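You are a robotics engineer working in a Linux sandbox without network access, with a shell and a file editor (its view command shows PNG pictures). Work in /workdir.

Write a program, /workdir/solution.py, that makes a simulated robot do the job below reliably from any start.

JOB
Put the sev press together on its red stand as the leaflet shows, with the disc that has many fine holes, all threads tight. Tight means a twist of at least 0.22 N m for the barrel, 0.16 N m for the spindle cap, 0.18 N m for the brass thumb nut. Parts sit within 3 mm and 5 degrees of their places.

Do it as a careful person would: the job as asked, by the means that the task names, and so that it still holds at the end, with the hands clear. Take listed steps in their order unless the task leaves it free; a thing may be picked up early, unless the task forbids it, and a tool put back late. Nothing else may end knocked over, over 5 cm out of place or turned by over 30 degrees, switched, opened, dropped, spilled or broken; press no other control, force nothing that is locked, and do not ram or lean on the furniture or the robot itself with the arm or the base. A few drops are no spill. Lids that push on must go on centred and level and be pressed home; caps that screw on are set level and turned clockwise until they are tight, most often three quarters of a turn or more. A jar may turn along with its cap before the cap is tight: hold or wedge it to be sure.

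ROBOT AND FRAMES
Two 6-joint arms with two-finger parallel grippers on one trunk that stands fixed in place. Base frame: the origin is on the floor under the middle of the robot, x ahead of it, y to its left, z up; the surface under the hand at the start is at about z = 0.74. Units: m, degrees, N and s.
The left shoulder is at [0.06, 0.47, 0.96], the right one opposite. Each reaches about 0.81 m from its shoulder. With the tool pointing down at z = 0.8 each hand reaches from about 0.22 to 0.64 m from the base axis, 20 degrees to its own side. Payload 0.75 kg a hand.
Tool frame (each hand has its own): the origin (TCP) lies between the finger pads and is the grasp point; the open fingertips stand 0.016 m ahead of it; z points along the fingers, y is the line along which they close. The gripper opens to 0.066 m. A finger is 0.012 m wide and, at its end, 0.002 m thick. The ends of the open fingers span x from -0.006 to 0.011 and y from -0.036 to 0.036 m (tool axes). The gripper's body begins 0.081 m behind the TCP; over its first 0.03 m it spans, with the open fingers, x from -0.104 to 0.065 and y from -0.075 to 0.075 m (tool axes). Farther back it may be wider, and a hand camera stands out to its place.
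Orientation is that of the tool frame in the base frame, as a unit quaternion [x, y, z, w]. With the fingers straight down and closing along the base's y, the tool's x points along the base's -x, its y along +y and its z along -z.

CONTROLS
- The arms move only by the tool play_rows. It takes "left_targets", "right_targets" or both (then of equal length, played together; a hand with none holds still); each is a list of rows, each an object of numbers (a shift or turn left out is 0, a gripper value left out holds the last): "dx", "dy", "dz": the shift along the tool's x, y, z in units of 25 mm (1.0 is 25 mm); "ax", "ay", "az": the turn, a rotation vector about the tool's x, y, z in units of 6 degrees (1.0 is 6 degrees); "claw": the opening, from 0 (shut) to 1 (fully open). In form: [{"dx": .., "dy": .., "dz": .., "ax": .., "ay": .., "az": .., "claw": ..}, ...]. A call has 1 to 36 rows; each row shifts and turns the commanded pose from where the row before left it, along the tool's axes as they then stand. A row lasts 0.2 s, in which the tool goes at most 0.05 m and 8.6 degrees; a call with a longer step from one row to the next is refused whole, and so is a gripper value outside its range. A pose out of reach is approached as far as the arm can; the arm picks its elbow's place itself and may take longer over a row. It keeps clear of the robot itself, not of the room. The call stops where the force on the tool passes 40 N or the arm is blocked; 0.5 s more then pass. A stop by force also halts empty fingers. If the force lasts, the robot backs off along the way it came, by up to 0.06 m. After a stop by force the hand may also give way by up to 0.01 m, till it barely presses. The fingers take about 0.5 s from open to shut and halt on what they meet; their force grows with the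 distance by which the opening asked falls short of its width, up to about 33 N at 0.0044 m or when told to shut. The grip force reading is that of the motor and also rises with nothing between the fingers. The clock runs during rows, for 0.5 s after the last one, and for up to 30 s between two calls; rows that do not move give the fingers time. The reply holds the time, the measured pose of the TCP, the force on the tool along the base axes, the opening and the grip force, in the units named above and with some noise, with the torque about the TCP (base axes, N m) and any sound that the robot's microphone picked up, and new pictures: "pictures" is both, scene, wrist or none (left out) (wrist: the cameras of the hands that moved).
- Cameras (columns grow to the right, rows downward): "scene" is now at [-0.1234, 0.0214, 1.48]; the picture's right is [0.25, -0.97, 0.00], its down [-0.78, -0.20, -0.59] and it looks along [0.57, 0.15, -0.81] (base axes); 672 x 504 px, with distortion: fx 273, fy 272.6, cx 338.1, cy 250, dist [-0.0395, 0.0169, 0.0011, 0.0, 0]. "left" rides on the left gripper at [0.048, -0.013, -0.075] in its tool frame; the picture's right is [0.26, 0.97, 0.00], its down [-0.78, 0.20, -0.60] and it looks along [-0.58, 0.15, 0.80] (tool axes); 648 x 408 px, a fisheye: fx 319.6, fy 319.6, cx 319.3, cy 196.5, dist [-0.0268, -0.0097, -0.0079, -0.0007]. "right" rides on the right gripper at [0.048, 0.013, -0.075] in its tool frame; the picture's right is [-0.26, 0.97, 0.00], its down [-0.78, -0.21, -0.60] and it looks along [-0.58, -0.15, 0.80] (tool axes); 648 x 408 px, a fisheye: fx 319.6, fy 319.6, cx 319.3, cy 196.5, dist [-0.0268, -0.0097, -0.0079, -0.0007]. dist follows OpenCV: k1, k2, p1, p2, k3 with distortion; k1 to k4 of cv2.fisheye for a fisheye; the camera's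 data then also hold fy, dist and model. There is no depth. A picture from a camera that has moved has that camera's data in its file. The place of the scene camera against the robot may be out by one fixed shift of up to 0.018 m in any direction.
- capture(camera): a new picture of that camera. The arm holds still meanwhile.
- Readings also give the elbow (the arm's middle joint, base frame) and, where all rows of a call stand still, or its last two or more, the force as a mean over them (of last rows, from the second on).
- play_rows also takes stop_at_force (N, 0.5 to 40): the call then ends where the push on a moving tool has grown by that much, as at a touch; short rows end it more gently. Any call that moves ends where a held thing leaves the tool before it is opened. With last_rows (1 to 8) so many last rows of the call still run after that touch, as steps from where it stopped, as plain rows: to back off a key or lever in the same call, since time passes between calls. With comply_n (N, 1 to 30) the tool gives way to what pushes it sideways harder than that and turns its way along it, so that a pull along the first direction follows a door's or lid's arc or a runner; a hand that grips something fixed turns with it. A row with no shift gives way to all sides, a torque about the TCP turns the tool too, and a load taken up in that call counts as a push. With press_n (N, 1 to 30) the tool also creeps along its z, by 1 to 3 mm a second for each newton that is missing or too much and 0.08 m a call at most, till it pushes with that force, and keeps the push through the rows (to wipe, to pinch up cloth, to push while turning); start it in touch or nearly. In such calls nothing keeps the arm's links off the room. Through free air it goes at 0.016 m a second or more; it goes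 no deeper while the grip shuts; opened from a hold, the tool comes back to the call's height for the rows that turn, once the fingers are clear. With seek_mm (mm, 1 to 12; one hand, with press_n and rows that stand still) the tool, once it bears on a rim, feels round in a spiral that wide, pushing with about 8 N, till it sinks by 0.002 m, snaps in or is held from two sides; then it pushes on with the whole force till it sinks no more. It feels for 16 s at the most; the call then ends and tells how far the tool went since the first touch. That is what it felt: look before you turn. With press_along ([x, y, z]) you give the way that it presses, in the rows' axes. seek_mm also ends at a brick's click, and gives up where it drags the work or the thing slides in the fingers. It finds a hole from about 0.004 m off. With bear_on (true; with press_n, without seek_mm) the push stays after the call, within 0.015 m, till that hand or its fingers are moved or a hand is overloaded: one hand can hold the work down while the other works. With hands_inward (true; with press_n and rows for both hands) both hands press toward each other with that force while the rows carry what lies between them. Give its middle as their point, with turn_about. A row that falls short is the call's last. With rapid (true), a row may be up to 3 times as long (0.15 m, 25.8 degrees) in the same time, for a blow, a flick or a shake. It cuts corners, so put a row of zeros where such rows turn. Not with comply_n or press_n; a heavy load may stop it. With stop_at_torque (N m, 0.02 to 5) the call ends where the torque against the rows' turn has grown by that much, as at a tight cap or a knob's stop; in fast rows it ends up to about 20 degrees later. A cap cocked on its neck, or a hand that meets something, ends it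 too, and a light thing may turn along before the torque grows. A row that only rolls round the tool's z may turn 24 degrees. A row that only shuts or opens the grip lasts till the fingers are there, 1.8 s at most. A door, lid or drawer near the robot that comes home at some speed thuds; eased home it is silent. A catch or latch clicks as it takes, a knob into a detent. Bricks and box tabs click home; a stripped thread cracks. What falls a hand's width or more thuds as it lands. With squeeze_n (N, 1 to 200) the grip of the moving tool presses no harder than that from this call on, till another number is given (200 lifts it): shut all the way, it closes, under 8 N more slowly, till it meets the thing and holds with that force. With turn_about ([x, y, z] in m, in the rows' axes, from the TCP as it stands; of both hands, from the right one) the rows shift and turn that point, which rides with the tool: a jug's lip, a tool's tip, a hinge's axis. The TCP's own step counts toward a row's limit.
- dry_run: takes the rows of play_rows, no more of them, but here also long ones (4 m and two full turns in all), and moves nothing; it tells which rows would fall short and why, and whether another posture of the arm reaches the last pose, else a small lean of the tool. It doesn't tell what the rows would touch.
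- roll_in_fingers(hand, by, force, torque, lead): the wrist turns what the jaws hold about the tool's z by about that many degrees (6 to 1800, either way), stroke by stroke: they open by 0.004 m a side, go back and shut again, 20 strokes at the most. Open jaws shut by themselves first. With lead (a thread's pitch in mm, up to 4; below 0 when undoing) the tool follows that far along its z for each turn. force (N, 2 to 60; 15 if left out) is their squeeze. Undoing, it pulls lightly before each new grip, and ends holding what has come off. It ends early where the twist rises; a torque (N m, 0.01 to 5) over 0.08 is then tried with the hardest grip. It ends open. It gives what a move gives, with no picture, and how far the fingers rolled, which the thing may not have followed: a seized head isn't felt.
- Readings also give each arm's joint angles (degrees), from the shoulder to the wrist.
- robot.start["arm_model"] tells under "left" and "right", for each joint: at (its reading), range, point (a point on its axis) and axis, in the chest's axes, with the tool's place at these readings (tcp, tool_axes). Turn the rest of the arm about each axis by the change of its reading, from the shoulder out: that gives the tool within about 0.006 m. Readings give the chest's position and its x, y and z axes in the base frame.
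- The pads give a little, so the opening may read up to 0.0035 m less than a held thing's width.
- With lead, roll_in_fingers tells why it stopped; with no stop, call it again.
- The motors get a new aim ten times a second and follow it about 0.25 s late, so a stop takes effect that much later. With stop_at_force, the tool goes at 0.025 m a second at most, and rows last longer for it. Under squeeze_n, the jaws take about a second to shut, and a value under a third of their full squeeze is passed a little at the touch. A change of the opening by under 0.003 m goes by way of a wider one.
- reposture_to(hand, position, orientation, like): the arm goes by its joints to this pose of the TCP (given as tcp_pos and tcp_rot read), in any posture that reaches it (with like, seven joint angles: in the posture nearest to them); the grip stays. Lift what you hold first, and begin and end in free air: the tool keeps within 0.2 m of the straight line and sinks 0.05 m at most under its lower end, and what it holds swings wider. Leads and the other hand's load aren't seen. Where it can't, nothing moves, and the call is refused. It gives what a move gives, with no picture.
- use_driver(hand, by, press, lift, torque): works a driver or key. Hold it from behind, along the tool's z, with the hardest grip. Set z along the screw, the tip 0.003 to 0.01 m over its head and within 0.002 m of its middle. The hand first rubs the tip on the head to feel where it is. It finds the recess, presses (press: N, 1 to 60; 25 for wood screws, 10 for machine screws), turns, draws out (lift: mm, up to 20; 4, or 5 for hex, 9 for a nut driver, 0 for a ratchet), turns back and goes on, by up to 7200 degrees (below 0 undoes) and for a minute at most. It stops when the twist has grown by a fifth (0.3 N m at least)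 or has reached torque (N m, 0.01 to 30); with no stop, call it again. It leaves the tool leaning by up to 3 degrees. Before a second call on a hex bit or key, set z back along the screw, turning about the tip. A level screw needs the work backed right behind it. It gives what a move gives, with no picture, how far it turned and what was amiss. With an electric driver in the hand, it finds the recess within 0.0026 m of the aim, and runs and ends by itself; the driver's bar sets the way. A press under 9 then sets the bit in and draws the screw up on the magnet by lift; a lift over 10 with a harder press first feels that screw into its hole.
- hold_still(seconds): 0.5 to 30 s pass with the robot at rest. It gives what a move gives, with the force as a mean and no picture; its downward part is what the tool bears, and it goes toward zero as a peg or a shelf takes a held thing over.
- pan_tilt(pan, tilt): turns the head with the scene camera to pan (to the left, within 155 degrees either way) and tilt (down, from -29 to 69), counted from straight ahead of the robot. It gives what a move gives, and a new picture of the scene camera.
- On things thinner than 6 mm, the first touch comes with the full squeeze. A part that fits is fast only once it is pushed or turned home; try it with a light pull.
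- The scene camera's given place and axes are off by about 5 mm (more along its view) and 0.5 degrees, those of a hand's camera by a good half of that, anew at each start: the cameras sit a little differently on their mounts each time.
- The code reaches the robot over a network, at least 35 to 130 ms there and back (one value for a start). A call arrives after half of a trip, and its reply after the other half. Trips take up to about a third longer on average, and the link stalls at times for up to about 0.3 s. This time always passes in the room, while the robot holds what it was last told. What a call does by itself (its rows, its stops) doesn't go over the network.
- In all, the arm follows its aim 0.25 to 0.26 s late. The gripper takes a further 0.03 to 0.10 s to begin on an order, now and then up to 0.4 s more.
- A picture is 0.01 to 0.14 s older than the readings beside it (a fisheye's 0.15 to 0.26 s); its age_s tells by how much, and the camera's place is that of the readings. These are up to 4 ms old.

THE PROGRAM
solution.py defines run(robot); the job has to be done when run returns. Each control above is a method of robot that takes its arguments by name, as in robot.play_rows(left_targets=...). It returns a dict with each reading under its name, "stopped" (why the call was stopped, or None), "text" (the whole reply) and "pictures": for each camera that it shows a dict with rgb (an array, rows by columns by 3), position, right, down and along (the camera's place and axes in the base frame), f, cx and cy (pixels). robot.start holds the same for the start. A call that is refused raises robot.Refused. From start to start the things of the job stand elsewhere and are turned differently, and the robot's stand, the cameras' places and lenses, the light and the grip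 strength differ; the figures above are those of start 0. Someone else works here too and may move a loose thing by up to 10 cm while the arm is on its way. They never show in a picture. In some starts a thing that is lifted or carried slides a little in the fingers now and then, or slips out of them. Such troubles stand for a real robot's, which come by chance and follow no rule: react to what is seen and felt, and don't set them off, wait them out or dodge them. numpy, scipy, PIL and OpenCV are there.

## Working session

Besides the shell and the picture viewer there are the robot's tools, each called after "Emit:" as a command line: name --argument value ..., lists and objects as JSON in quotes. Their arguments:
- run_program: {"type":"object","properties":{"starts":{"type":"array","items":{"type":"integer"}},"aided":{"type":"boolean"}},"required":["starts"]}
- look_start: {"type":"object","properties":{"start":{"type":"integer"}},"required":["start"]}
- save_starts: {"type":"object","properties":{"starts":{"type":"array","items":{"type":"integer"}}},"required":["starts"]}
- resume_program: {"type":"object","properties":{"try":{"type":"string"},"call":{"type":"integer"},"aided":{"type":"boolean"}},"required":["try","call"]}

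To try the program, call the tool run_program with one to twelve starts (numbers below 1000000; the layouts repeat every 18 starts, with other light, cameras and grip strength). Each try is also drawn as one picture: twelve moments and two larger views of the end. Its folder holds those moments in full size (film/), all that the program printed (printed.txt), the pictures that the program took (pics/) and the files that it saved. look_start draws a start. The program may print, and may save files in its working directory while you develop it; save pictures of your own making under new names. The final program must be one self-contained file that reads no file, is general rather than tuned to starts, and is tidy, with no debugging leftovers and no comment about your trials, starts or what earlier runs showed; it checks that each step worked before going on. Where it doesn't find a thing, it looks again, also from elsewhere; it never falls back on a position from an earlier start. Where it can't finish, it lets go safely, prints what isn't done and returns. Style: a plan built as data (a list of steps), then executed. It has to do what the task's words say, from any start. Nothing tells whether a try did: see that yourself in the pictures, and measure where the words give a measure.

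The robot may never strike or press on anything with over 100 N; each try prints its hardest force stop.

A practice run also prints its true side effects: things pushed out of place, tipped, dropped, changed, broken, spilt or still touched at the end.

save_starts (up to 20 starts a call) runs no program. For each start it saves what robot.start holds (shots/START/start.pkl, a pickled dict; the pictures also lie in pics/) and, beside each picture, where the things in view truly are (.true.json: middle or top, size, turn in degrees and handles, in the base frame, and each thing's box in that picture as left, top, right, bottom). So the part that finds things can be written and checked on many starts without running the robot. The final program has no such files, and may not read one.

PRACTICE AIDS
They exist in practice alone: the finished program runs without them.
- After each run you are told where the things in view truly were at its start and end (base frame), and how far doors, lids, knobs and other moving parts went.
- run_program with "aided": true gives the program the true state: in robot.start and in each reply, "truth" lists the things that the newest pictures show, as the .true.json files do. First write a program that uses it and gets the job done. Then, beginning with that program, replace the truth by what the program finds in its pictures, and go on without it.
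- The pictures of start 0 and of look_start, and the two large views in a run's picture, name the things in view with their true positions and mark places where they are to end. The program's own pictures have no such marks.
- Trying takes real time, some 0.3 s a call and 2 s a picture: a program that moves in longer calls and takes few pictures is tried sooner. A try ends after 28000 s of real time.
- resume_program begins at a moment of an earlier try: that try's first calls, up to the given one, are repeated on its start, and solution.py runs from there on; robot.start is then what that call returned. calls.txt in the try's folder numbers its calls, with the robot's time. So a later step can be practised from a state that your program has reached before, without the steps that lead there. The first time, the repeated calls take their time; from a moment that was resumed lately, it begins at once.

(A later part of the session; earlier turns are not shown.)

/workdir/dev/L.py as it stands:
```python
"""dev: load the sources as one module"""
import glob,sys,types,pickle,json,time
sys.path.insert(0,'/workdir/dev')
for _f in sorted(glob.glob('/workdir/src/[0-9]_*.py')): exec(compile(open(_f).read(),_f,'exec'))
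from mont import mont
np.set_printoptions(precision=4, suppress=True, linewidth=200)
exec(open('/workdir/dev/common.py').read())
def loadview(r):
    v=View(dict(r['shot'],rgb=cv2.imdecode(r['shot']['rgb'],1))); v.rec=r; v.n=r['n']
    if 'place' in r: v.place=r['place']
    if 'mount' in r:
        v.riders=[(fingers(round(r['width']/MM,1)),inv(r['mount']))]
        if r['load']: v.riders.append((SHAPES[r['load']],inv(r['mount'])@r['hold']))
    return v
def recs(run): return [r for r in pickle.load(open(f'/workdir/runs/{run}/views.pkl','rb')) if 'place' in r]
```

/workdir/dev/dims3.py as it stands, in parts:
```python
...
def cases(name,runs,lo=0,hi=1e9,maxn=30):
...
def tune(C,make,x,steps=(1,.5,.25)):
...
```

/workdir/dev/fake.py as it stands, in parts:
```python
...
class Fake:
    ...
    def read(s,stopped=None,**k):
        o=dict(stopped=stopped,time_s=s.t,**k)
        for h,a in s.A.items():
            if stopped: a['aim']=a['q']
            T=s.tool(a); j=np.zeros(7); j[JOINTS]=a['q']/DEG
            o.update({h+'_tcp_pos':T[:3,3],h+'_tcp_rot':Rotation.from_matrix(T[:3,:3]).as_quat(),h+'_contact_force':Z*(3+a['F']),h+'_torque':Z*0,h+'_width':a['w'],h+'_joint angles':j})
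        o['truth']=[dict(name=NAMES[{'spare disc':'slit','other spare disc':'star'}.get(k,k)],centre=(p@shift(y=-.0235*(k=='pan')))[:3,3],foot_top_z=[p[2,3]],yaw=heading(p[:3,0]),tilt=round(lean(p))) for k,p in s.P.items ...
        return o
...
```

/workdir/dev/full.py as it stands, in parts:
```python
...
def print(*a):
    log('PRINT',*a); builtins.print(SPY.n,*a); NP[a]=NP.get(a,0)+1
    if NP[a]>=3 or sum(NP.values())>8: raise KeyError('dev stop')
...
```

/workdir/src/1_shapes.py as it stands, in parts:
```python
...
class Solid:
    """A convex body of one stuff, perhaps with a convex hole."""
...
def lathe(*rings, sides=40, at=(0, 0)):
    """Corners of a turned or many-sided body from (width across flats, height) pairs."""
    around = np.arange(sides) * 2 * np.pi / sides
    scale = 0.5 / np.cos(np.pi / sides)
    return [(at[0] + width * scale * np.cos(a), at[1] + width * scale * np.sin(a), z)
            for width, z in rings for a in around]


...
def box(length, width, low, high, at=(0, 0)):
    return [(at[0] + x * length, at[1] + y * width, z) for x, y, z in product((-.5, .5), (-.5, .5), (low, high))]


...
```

View /tmp/s.png

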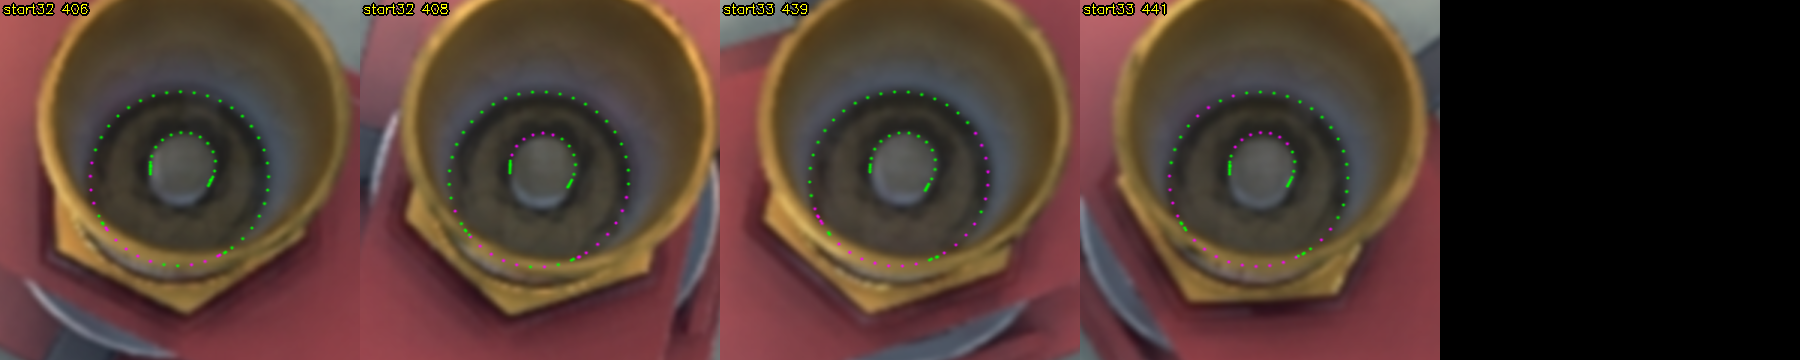

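```bash
cd /workdir && export OPENBLAS_NUM_THREADS=1 && cat > /tmp/t.py <<'E'
exec(open('/workdir/dev/dims3.py').read())
C=cases('pan',['013_start23','013_start34','015_start24','015_start32'],0,170,45); print(len(C))
tune(C,lambda B,T,b,t,f,w,e,lo,hi:[Solid("steel", lathe((B, 0), (T, 22)), lathe((b, f), (t, 22))),Solid("dark", box(w, e-50, lo, hi, at=(0, -(e+50)/2)))],dict(B=94.5,T=101,b=90.5,t=98,f=1.6,w=17,e=97,lo=15,hi=22),(1,.5))
E
python3 /tmp/t.py & grep -h 'seek piston' runs/015_start3[23]/log.txt | cut -c1-125; cat runs/01[345]_*/log.txt | awk '$3=="seek" && $5==2 && $6==1 {a[$4]=a[$4]" "$7} END{for(k in a)print k,a[k]}' | cut -c1-300; wait
```

```text
59 138s seek piston 11 36 0.71/26 (214.8 306.7 0.2 y176.9 l0.0) true (213.6 310.4 0.0 y-115.0 t0)
367 695s seek piston 2 1 0.84/50 (198.0 320.6 0.2 y178.7 l0.0) true (197.1 322.1 0.0 y-112.0 t0)
418 780s seek piston 2 1 0.47/2 (0.3 -15.1 94.3 y-179.6 l121.0) true (0.0 0.0 72.0 y-71.0 t0)
428 804s seek piston 2 1 0.69/3 (2.6 -10.8 94.9 y-134.1 l121.5) true (0.0 0.0 72.0 y-71.0 t0)
438 833s seek piston 2 1 0.40/1 (5.4 -13.9 94.3 y-163.8 l121.0) true (0.0 0.0 72.0 y-71.0 t0)
438 833s seek piston 2 9 0.52/5 (-177.2 37.5 25.1 y176.6 l0.0) true (0.0 0.0 72.0 y-71.0 t0)
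442 844s seek piston 2 1 0.51/7 (-175.8 34.3 24.0 y176.5 l0.0) true (0.0 0.0 72.0 y-71.0 t0)
455 876s seek piston 2 1 0.45/4 (-173.9 38.0 26.2 y176.8 l0.0) true (0.0 0.0 72.0 y-71.0 t0)
482 920s seek piston 2 1 0.48/7 (-180.6 39.6 40.3 y177.2 l5.5) true (0.0 0.0 72.0 y-71.0 t0)
510 961s seek piston 2 1 0.42/3 (-181.8 43.9 37.9 y176.6 l0.0) true (0.0 0.0 72.0 y-71.0 t0)
510 961s seek piston 2 9 0.47/2 (-296.3 11.4 246.9 y177.2 l0.0) true (0.0 0.0 72.0 y-71.0 t0)
510 961s seek piston 0 1 0.00/0 (483.0 153.8 -739.8 y177.0 l0.0) true (0.0 0.0 72.0 y-71.0 t0)
510 961s seek piston 0 9 0.00/0 (483.0 153.8 -739.8 y177.0 l0.0) true (0.0 0.0 72.0 y-71.0 t0)
534 1015s seek piston 11 36 0.45/6 (39.0 -86.7 0.3 y177.0 l0.0) true (0.0 0.0 72.0 y-71.0 t0)
534 1015s seek piston 11 36 0.39/1 (109.5 -231.5 26.9 y-151.8 l121.0) true (0.0 0.0 72.0 y-71.0 t0)
538 1035s seek piston 2 1 0.40/1 (31.1 -76.1 22.3 y0.7 l121.0) true (0.0 0.0 72.0 y-71.0 t0)
538 1035s seek piston 2 9 0.32/-3 (97.6 -230.3 4.8 y177.3 l0.0) true (0.0 0.0 72.0 y-71.0 t0)
562 1088s seek piston 11 36 0.63/19 (-205.8 -113.4 18.1 y177.9 l7.2) true (0.0 0.0 72.0 y-71.0 t0)
566 1100s seek piston 2 1 0.41/2 (-210.6 -115.8 26.6 y175.5 l0.0) true (0.0 0.0 72.0 y-71.0 t0)
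61 146s seek piston 11 36 0.68/26 (-46.7 -342.2 0.2 y-44.9 l0.0) true (-47.3 -341.3 0.0 y-5.0 t0)
368 782s seek piston 2 1 0.81/48 (-10.4 -345.8 0.1 y-34.3 l0.0) true (-11.9 -345.2 0.0 y1.0 t0)
399 832s seek piston 2 1 0.72/32 (-99.6 -144.2 3.8 y-34.4 l0.0) true (-100.3 -143.5 4.0 y35.0 t0)
451 910s seek piston 2 1 0.40/1 (-3.7 14.4 94.7 y12.8 l121.0) true (-1.4 -0.3 72.0 y51.0 t0)
451 910s seek piston 2 9 0.69/4 (-151.3 -72.4 3.9 y-32.6 l0.0) true (-1.4 -0.3 72.0 y51.0 t0)
455 925s seek piston 2 1 0.53/12 (-145.7 -51.1 25.7 y-6.9 l121.0) true (-1.4 -0.3 72.0 y51.0 t0)
455 925s seek piston 2 9 0.43/4 (-150.4 -61.2 3.8 y-32.5 l0.0) true (-1.4 -0.3 72.0 y51.0 t0)
459 938s seek piston 2 1 0.54/12 (-148.6 -50.7 25.8 y-7.2 l121.0) true (-1.4 -0.3 72.0 y51.0 t0)
469 970s seek piston 2 1 0.59/14 (-151.1 -62.9 20.2 y22.2 l123.1) true (-1.4 -0.3 72.0 y51.0 t0)
479 1000s seek piston 2 1 0.53/11 (-157.9 -62.5 25.9 y58.4 l121.0) true (-1.4 -0.3 72.0 y51.0 t0)
500 1044s seek piston 2 1 0.48/7 (-148.1 -66.1 3.7 y-33.8 l0.0) true (-1.4 -0.3 72.0 y51.0 t0)
500 1044s seek piston 2 9 0.43/4 (-151.7 -66.7 4.0 y-34.4 l0.0) true (-1.4 -0.3 72.0 y51.0 t0)
504 1057s seek piston 2 1 0.49/8 (-146.7 -59.5 3.7 y-31.6 l0.0) true (-1.4 -0.3 72.0 y51.0 t0)
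504 1057s seek piston 2 9 0.50/9 (-146.7 -59.5 3.7 y-31.0 l0.0) true (-1.4 -0.3 72.0 y51.0 t0)
508 1072s seek piston 2 1 0.47/6 (-147.9 -60.0 3.9 y-32.6 l0.0) true (-1.4 -0.3 72.0 y51.0 t0)
520 1104s seek piston 2 1 0.45/5 (-148.8 -63.7 3.9 y-32.4 l0.0) true (-1.4 -0.3 72.0 y51.0 t0)
pan  0.81/96 0.75/81 0.80/107 0.74/91 0.66/70 0.70/85 0.66/71 0.67/69 0.81/114 0.74/91 0.71/81 0.67/76 0.22/-46 0.64/61 0.62/60
barrel  0.64/31 0.43/-2 0.43/-1 0.45/1 0.47/5 0.39/-9 0.39/-9 0.39/-8 0.37/-13 0.38/-11 0.43/-3 0.36/-13 0.38/-10 0.45/2 0.44/-0 0.47/4 0.44/-1 0.37/-12 0.36/-14 0.42/-3 0.35/-15 0.44/-0 0.40/-7 0.40/-6 0.46/2 0.43/-3 0.38/-10 0.46/3 0.42/-5 0.39/-9 0.37/-11 0.39/-8 0.38/-10 0.56/19 0.48/5 0.46/2 0.
piston  0.84/50 0.47/2 0.69/3 0.40/1 0.51/7 0.45/4 0.48/7 0.42/3 0.40/1 0.41/2 0.81/48 0.72/32 0.40/1 0.53/12 0.54/12 0.59/14 0.53/11 0.48/7 0.49/8 0.47/6 0.45/5
ring  0.64/45 0.67/49 0.77/76 0.64/60 0.69/75 0.67/67
disc  0.87/38 0.89/38 0.86/40 0.95/48 0.96/48
74
start 0.677
0.693 {'B': 90.5, 'T': 101, 'b': 90.5, 't': 98, 'f': 2.6, 'w': 17, 'e': 97, 'lo': 15, 'hi': 22}
0.701 {'B': 89.5, 'T': 101, 'b': 90.0, 't': 97.5, 'f': 2.6, 'w': 17, 'e': 97, 'lo': 15, 'hi': 22}
[0.   0.12 0.21 0.44 0.47 0.48 0.51 0.51 0.51 0.51 0.52 0.58 0.59 0.61 0.62 0.62 0.63 0.64 0.64 0.64 0.66 0.67 0.69 0.69 0.69 0.7  0.71 0.72 0.72 0.72 0.72 0.74 0.75 0.75 0.75 0.75 0.76 0.76 0.76
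 0.76 0.77 0.77 0.77 0.77 0.77 0.78 0.78 0.78 0.78 0.79 0.79 0.79 0.79 0.79 0.79 0.8  0.8  0.8  0.8  0.8  0.81 0.82 0.82 0.82 0.82 0.83 0.83 0.84 0.86 0.87 0.87 0.87 0.87 0.89]
```

```bash
cd /workdir && wc -l src/* && cat src/1_shapes.py src/2_vision.py
```

```text
  226 src/1_shapes.py
  282 src/2_vision.py
  208 src/3_arm.py
  209 src/4_cell.py
  210 src/5_finding.py
  256 src/6_handling.py
  268 src/7_mounting.py
   43 src/8_plan.py
 1702 total
"""Puts the sev press together on its red stand, in the order of the leaflet.

Things are found by fitting the edges of their known shapes to the pictures.
Poses are 4 x 4 matrices; shapes are written in millimetres, all else is in metres.
"""
from collections.abc import Callable
from contextlib import suppress
from dataclasses import dataclass
from functools import lru_cache
from itertools import cycle, product, takewhile

import cv2
import numpy as np
from numpy.linalg import inv, norm
from scipy.spatial import ConvexHull
from scipy.spatial.transform import Rotation

MM = 0.001
DEG = np.pi / 180
TABLE = 0.74
X, Y, Z = np.eye(3)


# ---------------------------------------------------------------- poses

def frame(rotation, position):
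    pose = np.eye(4)
    pose[:3, :3], pose[:3, 3] = rotation, position
    return pose


def shift(x=0.0, y=0.0, z=0.0):
    return frame(np.eye(3), (x, y, z))


def turn(axis, degrees):
    return frame(cv2.Rodrigues(axis * (degrees * DEG))[0], 0)


def nudged(pose, step):
    """The pose shifted by step[:3] and turned about its own origin by the rotation vector step[3:]."""
    return frame(cv2.Rodrigues(step[3:])[0] @ pose[:3, :3], pose[:3, 3] + step[:3])


def spun(pose, degrees):
    """The pose turned about the plumb line through its origin."""
    return nudged(pose, np.r_[0, 0, 0, Z * degrees * DEG])


def between(a, b):
    """The step that nudges pose a into pose b."""
    return np.r_[b[:3, 3] - a[:3, 3], Rotation.from_matrix(b[:3, :3] @ a[:3, :3].T).as_rotvec()]


def moved(pose, points):
    return points @ pose[:3, :3].T + pose[:3, 3]


def angle(a, b):
    return np.arctan2(norm(np.cross(a, b)), np.dot(a, b)) / DEG


def heading(vector):
    return np.arctan2(vector[1], vector[0]) / DEG


def lean(pose):
    return angle(pose[:3, 2], Z)


def wrapped(degrees, period=360):
    return (degrees + period / 2) % period - period / 2


def ramp(value, low, high):
    return np.clip((value - low) / (high - low), 0, 1)


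DOWN = turn(Y, 180)


# ---------------------------------------------------------------- shapes

class Solid:
    """A convex body of one stuff, perhaps with a convex hole."""

    def __init__(self, stuff, corners, hole=None):
        self.stuff = stuff
        self.hole = Solid(None, hole) if hole else None
        self.corners = np.array(corners, float) * MM
        hull = ConvexHull(self.corners)
        self.planes = hull.equations[np.unique(hull.equations.round(5), axis=0, return_index=True)[1]]
        face, corner = np.nonzero(hull.neighbors > np.arange(len(hull.simplices))[:, None])
        sides = np.stack([hull.equations[face], hull.equations[hull.neighbors[face, corner]]], 1)
        ends = np.stack([hull.simplices[face, (corner + k) % 3] for k in (1, 2)], 1)
        bend = (sides[:, 0, :3] * sides[:, 1, :3]).sum(1)
        real = bend < 0.9999
        self.sides, self.ends, self.sharp = sides[real], ends[real], bend[real] < 0.8

    def moved(self, pose):
        return Solid(self.stuff, *((moved(pose, body.corners) / MM).tolist() for body in (self, self.hole) if body))

    def span(self, eye, rays):
        slope = rays @ self.planes[:, :3].T + 1e-15
        reach = -(self.planes[:, :3] @ eye + self.planes[:, 3]) / slope
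        return np.where(slope < 0, reach, -np.inf).max(1), np.where(slope > 0, reach, np.inf).min(1)

    def depth(self, eye, rays):
        """How far each ray goes until it meets the body."""
        near, far = self.span(eye, rays)
        if self.hole:
            enters, leaves = self.hole.span(eye, rays)
            near = np.where((enters <= near + 1e-7) & (near < leaves), leaves + 1e-6, near)
        return np.where((near < far) & (near > 0), near, np.inf)

    def distance(self, points):
        outside = (points @ self.planes[:, :3].T + self.planes[:, 3]).max(1)
        if self.hole:
            walls = self.hole.planes[self.hole.planes[:, 2] < 0.99]
            outside = np.maximum(outside, -(points @ walls[:, :3].T + walls[:, 3]).max(1))
        return outside

    def edges(self, eye, gap):
        """Points about gap apart on the creases and the contour, the piece of edge at each, and whether it is a crease."""
        facing = self.sides[:, :, :3] @ eye + self.sides[:, :, 3] > 0
        shown = self.sharp | ((facing[:, 0] != facing[:, 1]) & (self.stuff is not None))
        ends = self.ends[shown]
        start = self.corners[ends[:, 0]]
        along = self.corners[ends[:, 1]] - start
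        count = np.maximum(1, np.round(norm(along, axis=1) / gap)).astype(int)
        edge = np.repeat(np.arange(len(count)), count)
        index = np.arange(count.sum()) - (np.cumsum(count) - count)[edge]
        piece = along[edge] / count[edge, None]
        return start[edge] + piece * (index[:, None] + 0.5), piece, self.sharp[shown][edge]


def lathe(*rings, sides=40, at=(0, 0)):
    """Corners of a turned or many-sided body from (width across flats, height) pairs."""
    around = np.arange(sides) * 2 * np.pi / sides
    scale = 0.5 / np.cos(np.pi / sides)
    return [(at[0] + width * scale * np.cos(a), at[1] + width * scale * np.sin(a), z)
            for width, z in rings for a in around]


def rod(width, low, high, **rest):
    return lathe((width, low), (width, high), **rest)


def box(length, width, low, high, at=(0, 0)):
    return [(at[0] + x * length, at[1] + y * width, z) for x, y, z in product((-.5, .5), (-.5, .5), (low, high))]


def rounded(length, width, *rings, at=(0, 0)):
    """Corners of a box that has the turned body of the rings at each of its upright edges."""
    return [corner for x, y in product((-.5, .5), repeat=2)
            for corner in lathe(*rings, sides=12, at=(at[0] + x * length, at[1] + y * width))]


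def slab(length, width, low, high, radius, at=(0, 0)):
    """Corners of a box with all its edges rounded."""
    cuts = [(2 * radius * np.cos(a) * np.cos(15 * DEG), radius * (1 - np.sin(a))) for a in np.arange(4) * 30 * DEG]
    rings = [(across, z) for across, inset in cuts for z in (low + inset, high - inset)]
    return rounded(length - 2 * radius, width - 2 * radius, *rings, at=at)


def tray(stuff):
    return Solid(stuff, rounded(222, 202, (24, 0), (27, 9.5)), rounded(222, 202, (21, 4), (22, 9.5)))


@lru_cache(maxsize=None)
def fingers(opening_mm):
    blade = [*product((-1, 8.9), (0, 2), [15.6]),
             (23.85, 7.6, -60), (23.85, 35.1, -60), (-28.3, 7.6, -60), (-28.3, 12, -60)]
    knuckle = [(x, y, z) for x, z, y in rod(13.5, 6, 26, sides=20, at=(23.4, -52.7))]
    root = list(product((-16, 26), (7, 27), (-60, -90)))
    return [Solid(stuff, (np.array(corners) + (0, opening_mm / 2, 0)) * (1, side, 1))
            for side in (-1, 1) for stuff, corners in (("finger", blade), ("finger", knuckle), ("unseen", root))]


DISCS = ("disc", "spare disc", "other spare disc")
SHAPES = {
    "stand": [Solid("red", slab(150, 132, 1.5, 8, 2)), Solid("red", box(144, 80, 60, 66), rod(44, 60, 66)),
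              Solid("red", rod(68.5, 66, 72, sides=6), rod(60, 66, 72, sides=6)),
              Solid("red", box(60, 6, 8, 18, at=(0, 55))),
              *(Solid("steel", rod(14, 8, 60, sides=16, at=(x, 0))) for x in (-62, 62))],
    "pan": [Solid("steel", lathe((94.5, 0), (101, 22)), lathe((90.5, 1.6), (98, 22))),
            Solid("dark", box(17, 47, 15, 22, at=(0, -73.5)))],
    "ring": [Solid("brass", rod(58, 4, 16, sides=6), rod(51.5, 4, 16)),
             Solid("brass", rod(58, 0, 4, sides=6), rod(40, 0, 4))],
    **dict.fromkeys(DISCS, [Solid("brass", rod(49, 0, 2))]),
    "barrel": [Solid("brass", rod(49.3, 0, 88), rod(44.5, 0, 88))],
    "piston": [Solid("steel", rod(43, 0, 7)), Solid("steel", rod(14, 7, 31, sides=20))],
    "cap": [Solid("brass", lathe((58, 0), (58, 15), (21, 16.6))), Solid("brass", rod(21, 16.6, 27, sides=20)),
            Solid("steel", rod(11, 27, 66.5, sides=16)), Solid("steel", rod(17.8, 66.5, 70, sides=20)),
            Solid("steel", box(8.4, 8.4, 70, 77)), Solid("steel", rod(5, 77, 87, sides=16))],
    "handle": [Solid("brass", box(65.4, 19, 3.2, 10.8), box(9.5, 9.5, 3.2, 10.8)),
               *(Solid("wood", slab(29, 19.5, 0, 14, 4, at=(x, 0))) for x in (-47.3, 47.3))],
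    "nut": [Solid("brass", lathe((26, 5), (26, 14), (10, 18), sides=28)),
            Solid("brass", rod(15.4, 0, 5, sides=20), rod(6.6, 0, 5, sides=16)), Solid("dark", rod(6.6, 0.1, 5, sides=16))],
    "leaflet": [Solid("paper", [(x, y, z) for x in (-210, 210) for y, z in ((-96, 0), (40, 265), (-92, 0))])],
    "green tray": [tray("green")],
    "grey tray": [tray("grey"), *(Solid("wood", box(8, 40, 4, 16, at=(x, -76))) for x in (-67, -23))],
}


@dataclass(frozen=True)
class Part:
    """How a loose part lies and is handled. Lengths in mm, angles in degrees."""
    pinch: tuple          # where the fingers take it
    width: float          # how wide it is there
    falls: tuple = ()     # the leans at which it can come to rest when it isn't upright
    closings: tuple = ()  # turns at which the fingers can take it; none if it is round
    alike: int = 0        # turn after which it is the same again; 0 if it is round
    thick: float = 0      # how thick it is, if it is taken by its faces when it stands on edge


PARTS = {
    **dict.fromkeys(DISCS, Part((0, 0, 2), 49)),
    "ring": Part((0, 0, 12), 58, (90, 180), tuple(range(0, 360, 60)), 60, 16),
    "barrel": Part((0, 0, 66), 50, (90,)),
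    "cap": Part((0, 0, 9), 58, (110,)),
    "handle": Part((0, 0, 7.5), 19, (90,), (0, 180), 180, 7.6),
    "pan": Part((0, -66, 17), 17.5, (), (90, 270), 360),
    "piston": Part((0, 0, 26), 14, (121,)),
    "nut": Part((0, 0, 10), 26, (43, 90, 180)),
}

# ---------------------------------------------------------------- pictures

COLOURS = ("red", "brass", "wood", "dark", "green")


def sample(image, pixels):
    grid = pixels.reshape(len(pixels), -1, 2).astype(np.float32)
    return cv2.remap(image, grid, None, cv2.INTER_LINEAR).reshape(pixels.shape[:-1] + image.shape[2:])


def looks(rgb):
    """How much each colour looks like each stuff."""
    red, green, blue = np.moveaxis(np.log(rgb + 12), -1, 0)
    warm, yellow = red - green, green - blue
    return {"red": ramp(warm - 1.2 * np.maximum(yellow, 0), 0.12, 0.4),
            "brass": ramp(yellow, 0.22, 0.5) * ramp(warm, -0.2, 0),
            "wood": ramp(warm, 0.1, 0.25) * ramp(-yellow, -0.7, -0.4) * ramp(yellow, 0, 0.1),
            "green": ramp(-warm, 0.08, 0.4),
            "dark": ramp(-rgb.max(-1), -110, -60),
            "finger": -(red + green) / 3}


def cast(scene, eye, points):
    """Depth and stuff of what is met first on the way from the eye to each point."""
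    rays = (points - eye) / norm(points - eye, axis=1)[:, None]
    depths, stuffs = [np.full(len(points), 9.0)], [""]
    for shape, pose in scene:
        local_eye, local_rays = moved(inv(pose), eye), rays @ pose[:3, :3]
        depths += [solid.depth(local_eye, local_rays) for solid in shape]
        stuffs += [solid.stuff for solid in shape]
    return np.min(depths, 0), np.array(stuffs)[np.argmin(depths, 0)]


@dataclass
class Outline:
    """The edge points of a shape that a view should show, and where it does show them."""
    points: np.ndarray
    pixels: np.ndarray
    normals: np.ndarray
    stuffs: np.ndarray
    flanks: np.ndarray
    weights: np.ndarray
    misses: np.ndarray = None
    strengths: np.ndarray = None

    def rises(self, stuff):
        """+1 where the stuff begins along the normal, -1 where it ends, else 0."""
        return (self.stuffs[1] == stuff) * 1.0 - (self.stuffs[0] == stuff)


class View:
    """A picture, the pose of its camera, and the shapes that ride in front of it."""

    def __init__(self, shot):
        self.place = frame(Rotation.from_matrix(np.c_[shot["right"], shot["down"], shot["along"]]).as_matrix(),
                           shot["position"])
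        self.focal = np.array([shot["f"], shot.get("fy", shot["f"])])
        self.centre = np.array([shot["cx"], shot["cy"]])
        self.bend = shot.get("dist", [0] * 5)
        self.fisheye = shot.get("model") == "fisheye"
        self.read_place, self.arm, self.joints, self.riders, self.maps = self.place, None, None, [], {}
        rgb = shot["rgb"].astype(np.float32)
        gain = 180 / max(float(np.percentile(rgb[::4, ::4], 85)), 1)
        self.rgb, self.white = cv2.GaussianBlur(rgb, (0, 0), 0.7) * gain, 240 * gain

    def valid(self, pixels):
        inside = ((pixels >= 2) & (pixels <= np.array(self.rgb.shape[1::-1]) - 3)).all(-1)
        return inside & (norm(pixels - self.centre, axis=-1) < (0.995 if self.fisheye else 9) * self.focal[0])

    def project(self, points):
        x, y, z = np.moveaxis(moved(inv(self.place), points), -1, 0)
        k = self.bend
        if self.fisheye:
            radius = np.hypot(x, y) + 1e-12
            slant = np.minimum(np.arctan2(radius, z), 1.4)
            square = slant * slant
            gain = slant * (1 + square * (k[0] + square * (k[1] + square * (k[2] + square * k[3])))) / radius
            x, y = x * gain, y * gain
        else:
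            x, y = x / np.maximum(z, MM), y / np.maximum(z, MM)
            square = x * x + y * y
            gain = 1 + square * (k[0] + square * (k[1] + square * k[4])) + 2 * (k[2] * y + k[3] * x)
            x, y = x * gain + k[3] * square, y * gain + k[2] * square
        return np.stack([x, y], -1) * self.focal + self.centre

    def outline(self, shape, pose, others=(), alone=False):
        """The edges of the shape that nothing hides; None if there are hardly any."""
        eye, gap = self.place[:3, 3], 5
        local_eye = moved(inv(pose), eye)
        spacing = gap * norm(local_eye - shape[0].corners.mean(0)) / self.focal[0]
        edges = [body.edges(local_eye, spacing) for solid in shape for body in (solid, solid.hole) if body]
        local, pieces, sharp = (np.concatenate(column) for column in zip(*edges))
        points, pieces = moved(pose, local), pieces @ pose[:3, :3].T
        distance = norm(points - eye, axis=1)
        across = np.cross(points - eye, pieces)
        across *= (distance / self.focal[0] / norm(across, axis=1))[:, None]
        scene = [(shape, pose), *others]
        scene += [(rider, self.place @ at) for rider, at in self.riders if rider is not shape and not alone]
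        probes = np.vstack([points + pixels * across for pixels in (0, -0.15, 0.15, -4, 4)])
        depth, stuff = (result.reshape(5, -1) for result in cast(scene, eye, probes))
        pixels = self.project(points)
        tangents = self.project(points + pieces / 2) - self.project(points - pieces / 2)
        lengths = norm(tangents, axis=1) + 1e-9
        normals = tangents[:, ::-1] * (1, -1) / lengths[:, None]
        normals *= np.sign(((self.project(points + across) - pixels) * normals).sum(1))[:, None]
        border, ledge = stuff[1] != stuff[2], np.abs(depth[1] - depth[2]) > 12 * MM
        shown = (depth[0] > distance - 0.4 * MM) & self.valid(pixels) & (stuff != "unseen").all(0)
        if shape[0].stuff == "finger":
            shown &= border
        else:
            crease = (stuff[3] == stuff[4]) & (np.abs(depth[3] - depth[4]) < 20 * MM)
            shown &= (stuff != "finger").all(0) & (border | crease | ledge)
        if shown.sum() < 8:
            return None
        mirrors = ~sharp & (stuff[1:3] == "brass").any(0)  # a polished flank takes the colour of what is behind it
        weights = np.minimum(lengths / gap, 1) * np.where(border & ~mirrors, 1, np.where(ledge & ~mirrors, 0.6, 0.3))
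        return Outline(local[shown], pixels[shown], normals[shown], stuff[1:3, shown], stuff[3:, shown], weights[shown])

    def match(self, outline, reach):
        """Looks up to reach pixels across the outline for the edges of the picture."""
        steps = np.arange(-reach - 3, reach + 3.01, 0.5)
        line = outline.pixels[:, None] + steps[:, None] * outline.normals[:, None]
        along = outline.normals[:, None, ::-1] * (1.5, -1.5)
        colour = sum(sample(self.rgb, line + side * along) for side in (-1, 0, 1)) / 3
        valid = self.valid(line)
        slope = norm(colour[:, 8:-4] - colour[:, 4:-8], axis=2) / 2 * (valid[:, 12:] & valid[:, :-12])
        agreement, known = np.zeros_like(slope), np.zeros((len(slope), 1))
        for stuff, share in looks(colour).items():
            rises = outline.rises(stuff)[:, None]
            agreement += rises * (share[:, 12:] - share[:, :-12])
            known += np.abs(rises)
        agreement = np.where(known > 0, np.clip(2 * agreement / np.maximum(known, 1), 0.1, 1), 0.5)
        peak = np.pad((slope[:, 1:-1] >= slope[:, :-2]) & (slope[:, 1:-1] > slope[:, 2:]), ((0, 0), (1, 1)))
        merit = peak * agreement * slope / (slope + 12) * np.exp(-0.5 * (steps[6:-6] / reach) ** 2)
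        each, best = np.arange(len(slope)), np.clip(merit.argmax(1), 1, slope.shape[1] - 2)
        before, top, after = (slope[each, best + k] for k in (-1, 0, 1))
        fine = np.clip((before - after) / np.minimum(2 * (before - 2 * top + after), -1e-6), -0.5, 0.5)
        outline.misses = steps[6 + best] + fine / 2
        outline.strengths = merit[each, best] * (top > 2)
        return outline

    def hits(self, outline):
        """For each matched point, from 0 to 1: it lies on an edge, with brass beside it just where that belongs."""
        colour = sample(self.rgb, np.stack([outline.pixels + side * outline.normals for side in (-4, 4)]))
        brass = looks(colour)["brass"]
        right = np.where(outline.flanks == "brass", np.maximum(2 * brass, colour.max(2) > self.white), 1.5 - 1.5 * brass)
        right = np.where(np.isin(outline.flanks, ("wood", "red")), 1, np.minimum(right, 1)).prod(0)
        return right * ramp(-np.abs(outline.misses), -2, -0.8) * ramp(outline.strengths, 0.03, 0.15)

    def errors(self, outline, pose):
        """Pixels by which the shape, at this pose, lies off the edges that were matched."""
        return ((self.project(moved(pose, outline.points)) - outline.pixels) * outline.normals).sum(1) - outline.misses

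    def free(self):
        """Mask of the pixels that show the room rather than the hand or its load."""
        mask = self.valid(np.dstack(np.indices(self.rgb.shape[:2])[::-1])).astype(np.float32)
        for shape, at in self.riders:
            for solid in shape:
                rim = self.project(moved(self.place @ at, solid.edges(inv(at)[:3, 3], 10 * MM)[0]))
                cv2.fillConvexPoly(mask, cv2.convexHull(rim.astype(np.int32)), 0)
        return cv2.erode(mask, np.ones((5, 5)))

    def cues(self, size):
        """Maps, size pixels to a cell, of what is free, of the edges' direction and of where each colour begins."""
        if size not in self.maps:
            dx, dy = (cv2.Sobel(self.rgb, -1, *order, scale=0.125) for order in ((1, 0), (0, 1)))
            xx, yy, xy = (dx * dx).sum(2), (dy * dy).sum(2), (dx * dy).sum(2)
            energy = xx + yy + max(25, 10 * np.median(xx + yy))
            shares, free = looks(self.rgb), self.free()
            pairs = {"edge": [(xx - yy) / energy / 3, 2 * xy / energy / 3]}
            for stuff in COLOURS:
                pairs[stuff] = [cv2.Sobel(shares[stuff], -1, *order, scale=0.125) for order in ((1, 0), (0, 1))]
            gain = free[..., None] * (2.5 * (size ** 2 + 2) ** 0.5)
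            maps = {"free": free, **{name: np.dstack(pair) * gain for name, pair in pairs.items()}}
            self.maps[size] = {name: cv2.GaussianBlur(layer, (0, 0), size)[::size, ::size].copy()
                               for name, layer in maps.items()}
        return self.maps[size]

    def scan(self, shape, pose, shifts, step):
        """How well the shape suits the picture at many shifts, which lie step apart, and how much of it shows."""
        outline = self.outline(shape, pose, alone=True)
        if not outline:
            return np.zeros((2, len(shifts)))
        size = 2 if step * self.focal[0] < 6 * norm(pose[:3, 3] - self.place[:3, 3]) else 4
        total = np.cumsum(outline.weights / ((outline.normals @ outline.normals.T) ** 4 @ outline.weights))
        some = np.searchsorted(total, (np.arange(50) + 0.5) / 50 * total[-1])
        cells = self.project(moved(pose, outline.points[some]) + shifts[:, None]) / size
        x, y = outline.normals[some].T
        wanted = {"edge": np.c_[x * x - y * y, 2 * x * y]}
        wanted.update({stuff: np.c_[x, y] * outline.rises(stuff)[some, None] for stuff in COLOURS})
        merit = sum(np.einsum("spc,pc->s", sample(self.cues(size)[name], cells), cue)
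                    for name, cue in wanted.items() if cue.any())
        return np.array([merit / len(some), sample(self.cues(size)["free"], cells).mean(1)])

    def sight(self, points):
        """How well the view shows the points: 0 if not at all, and the more the nearer they are."""
        free = sample(self.cues(4)["free"], self.project(points) / 4)
        return np.mean(free * ramp(-norm(points - self.place[:3, 3], axis=1), -0.6, -0.1))


def solve(errors, weights, guess, slack, tolerance):
    """Robust least squares; the unknowns are drawn toward zero as their slack tells."""
    for _ in range(4):
        error = errors(guess)
        slopes = np.stack([(errors(guess + 1e-6 * unit) - error) / 1e-6 for unit in np.eye(len(guess))], 1)
        trust = weights / (1 + (error / tolerance) ** 2) ** 2
        stiffness = slopes.T @ (slopes * trust[:, None]) + np.diag(slack ** -2.0)
        guess = guess - np.linalg.solve(stiffness, slopes.T @ (trust * error) + guess / slack ** 2)
    return guess


def slack(level_mm, height_mm, tilt, yaw):
    return np.array([level_mm * MM, level_mm * MM, height_mm * MM, tilt * DEG, tilt * DEG, yaw * DEG])


def matches(views, shape, pose, reach, others=()):
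    outlines = [(view, view.outline(shape, pose, others)) for view in views]
    return [(view, view.match(outline, reach)) for view, outline in outlines if outline]


def fit(views, shape, pose, leeway, reaches=(8, 5, 3, 2), others=()):
    """The pose near the given one at which the shape lies best on the pictures' edges."""
    step = np.zeros(6)
    for reach in reaches:
        found = matches(views, shape, nudged(pose, step), reach, others)
        if found:
            step = solve(lambda x: np.concatenate([view.errors(edges, nudged(pose, x)) for view, edges in found]),
                         np.concatenate([edges.weights * edges.strengths for _, edges in found]),
                         step, leeway, max(1, reach / 3))
    return nudged(pose, step)


@dataclass
class Sighting:
    """A pose of a shape, the length of outline that should show, and the length that does."""
    pose: np.ndarray
    due: float = 0.0
    seen: float = 0.0

    @property
    def share(self):
        return self.seen / (self.due + 2)

    @property
    def evidence(self):
        return self.seen - 0.4 * self.due


def sighting(views, shape, pose, others=()):
    found = matches(views, shape, pose, 3, others)
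    return Sighting(pose, sum(edges.weights.sum() for _, edges in found),
                    sum(edges.weights @ view.hits(edges) for view, edges in found))


def grid(radius, step):
    side = np.arange(-round(radius / step), round(radius / step) + 1) * step
    return np.array(list(product(side, side, [0])))


def peaks(views, shape, poses, shifts, step):
    """Each pose at the shift that suits the pictures best, with its merit."""
    for pose in poses:
        merit, shown = sum(view.scan(shape, pose, shifts, step) for view in views)
        merit = merit / (shown + 0.7)
        yield merit.max(), shift(*shifts[merit.argmax()]) @ pose


def likeliest(rated, count):
    """The best poses of those rated, no two of them alike."""
    chosen = []
    for _, pose in sorted(rated, key=lambda peak: -peak[0]):
        if len(chosen) < count and all(np.abs(between(pose, other) / slack(6, 3, 18, 18)).max() > 1 for other in chosen):
            chosen.append(pose)
    return chosen


def search(views, shape, poses, radius, step, leeway, count=4, others=()):
    """The best sighting of the shape within the radius of any of the poses."""
    fits = [fit(views, shape, pose, leeway, others=others)
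            for pose in likeliest(peaks(views, shape, poses, grid(radius, step), step), count)]
    return max((sighting(views, shape, pose, others) for pose in fits), key=lambda found: found.share)
```

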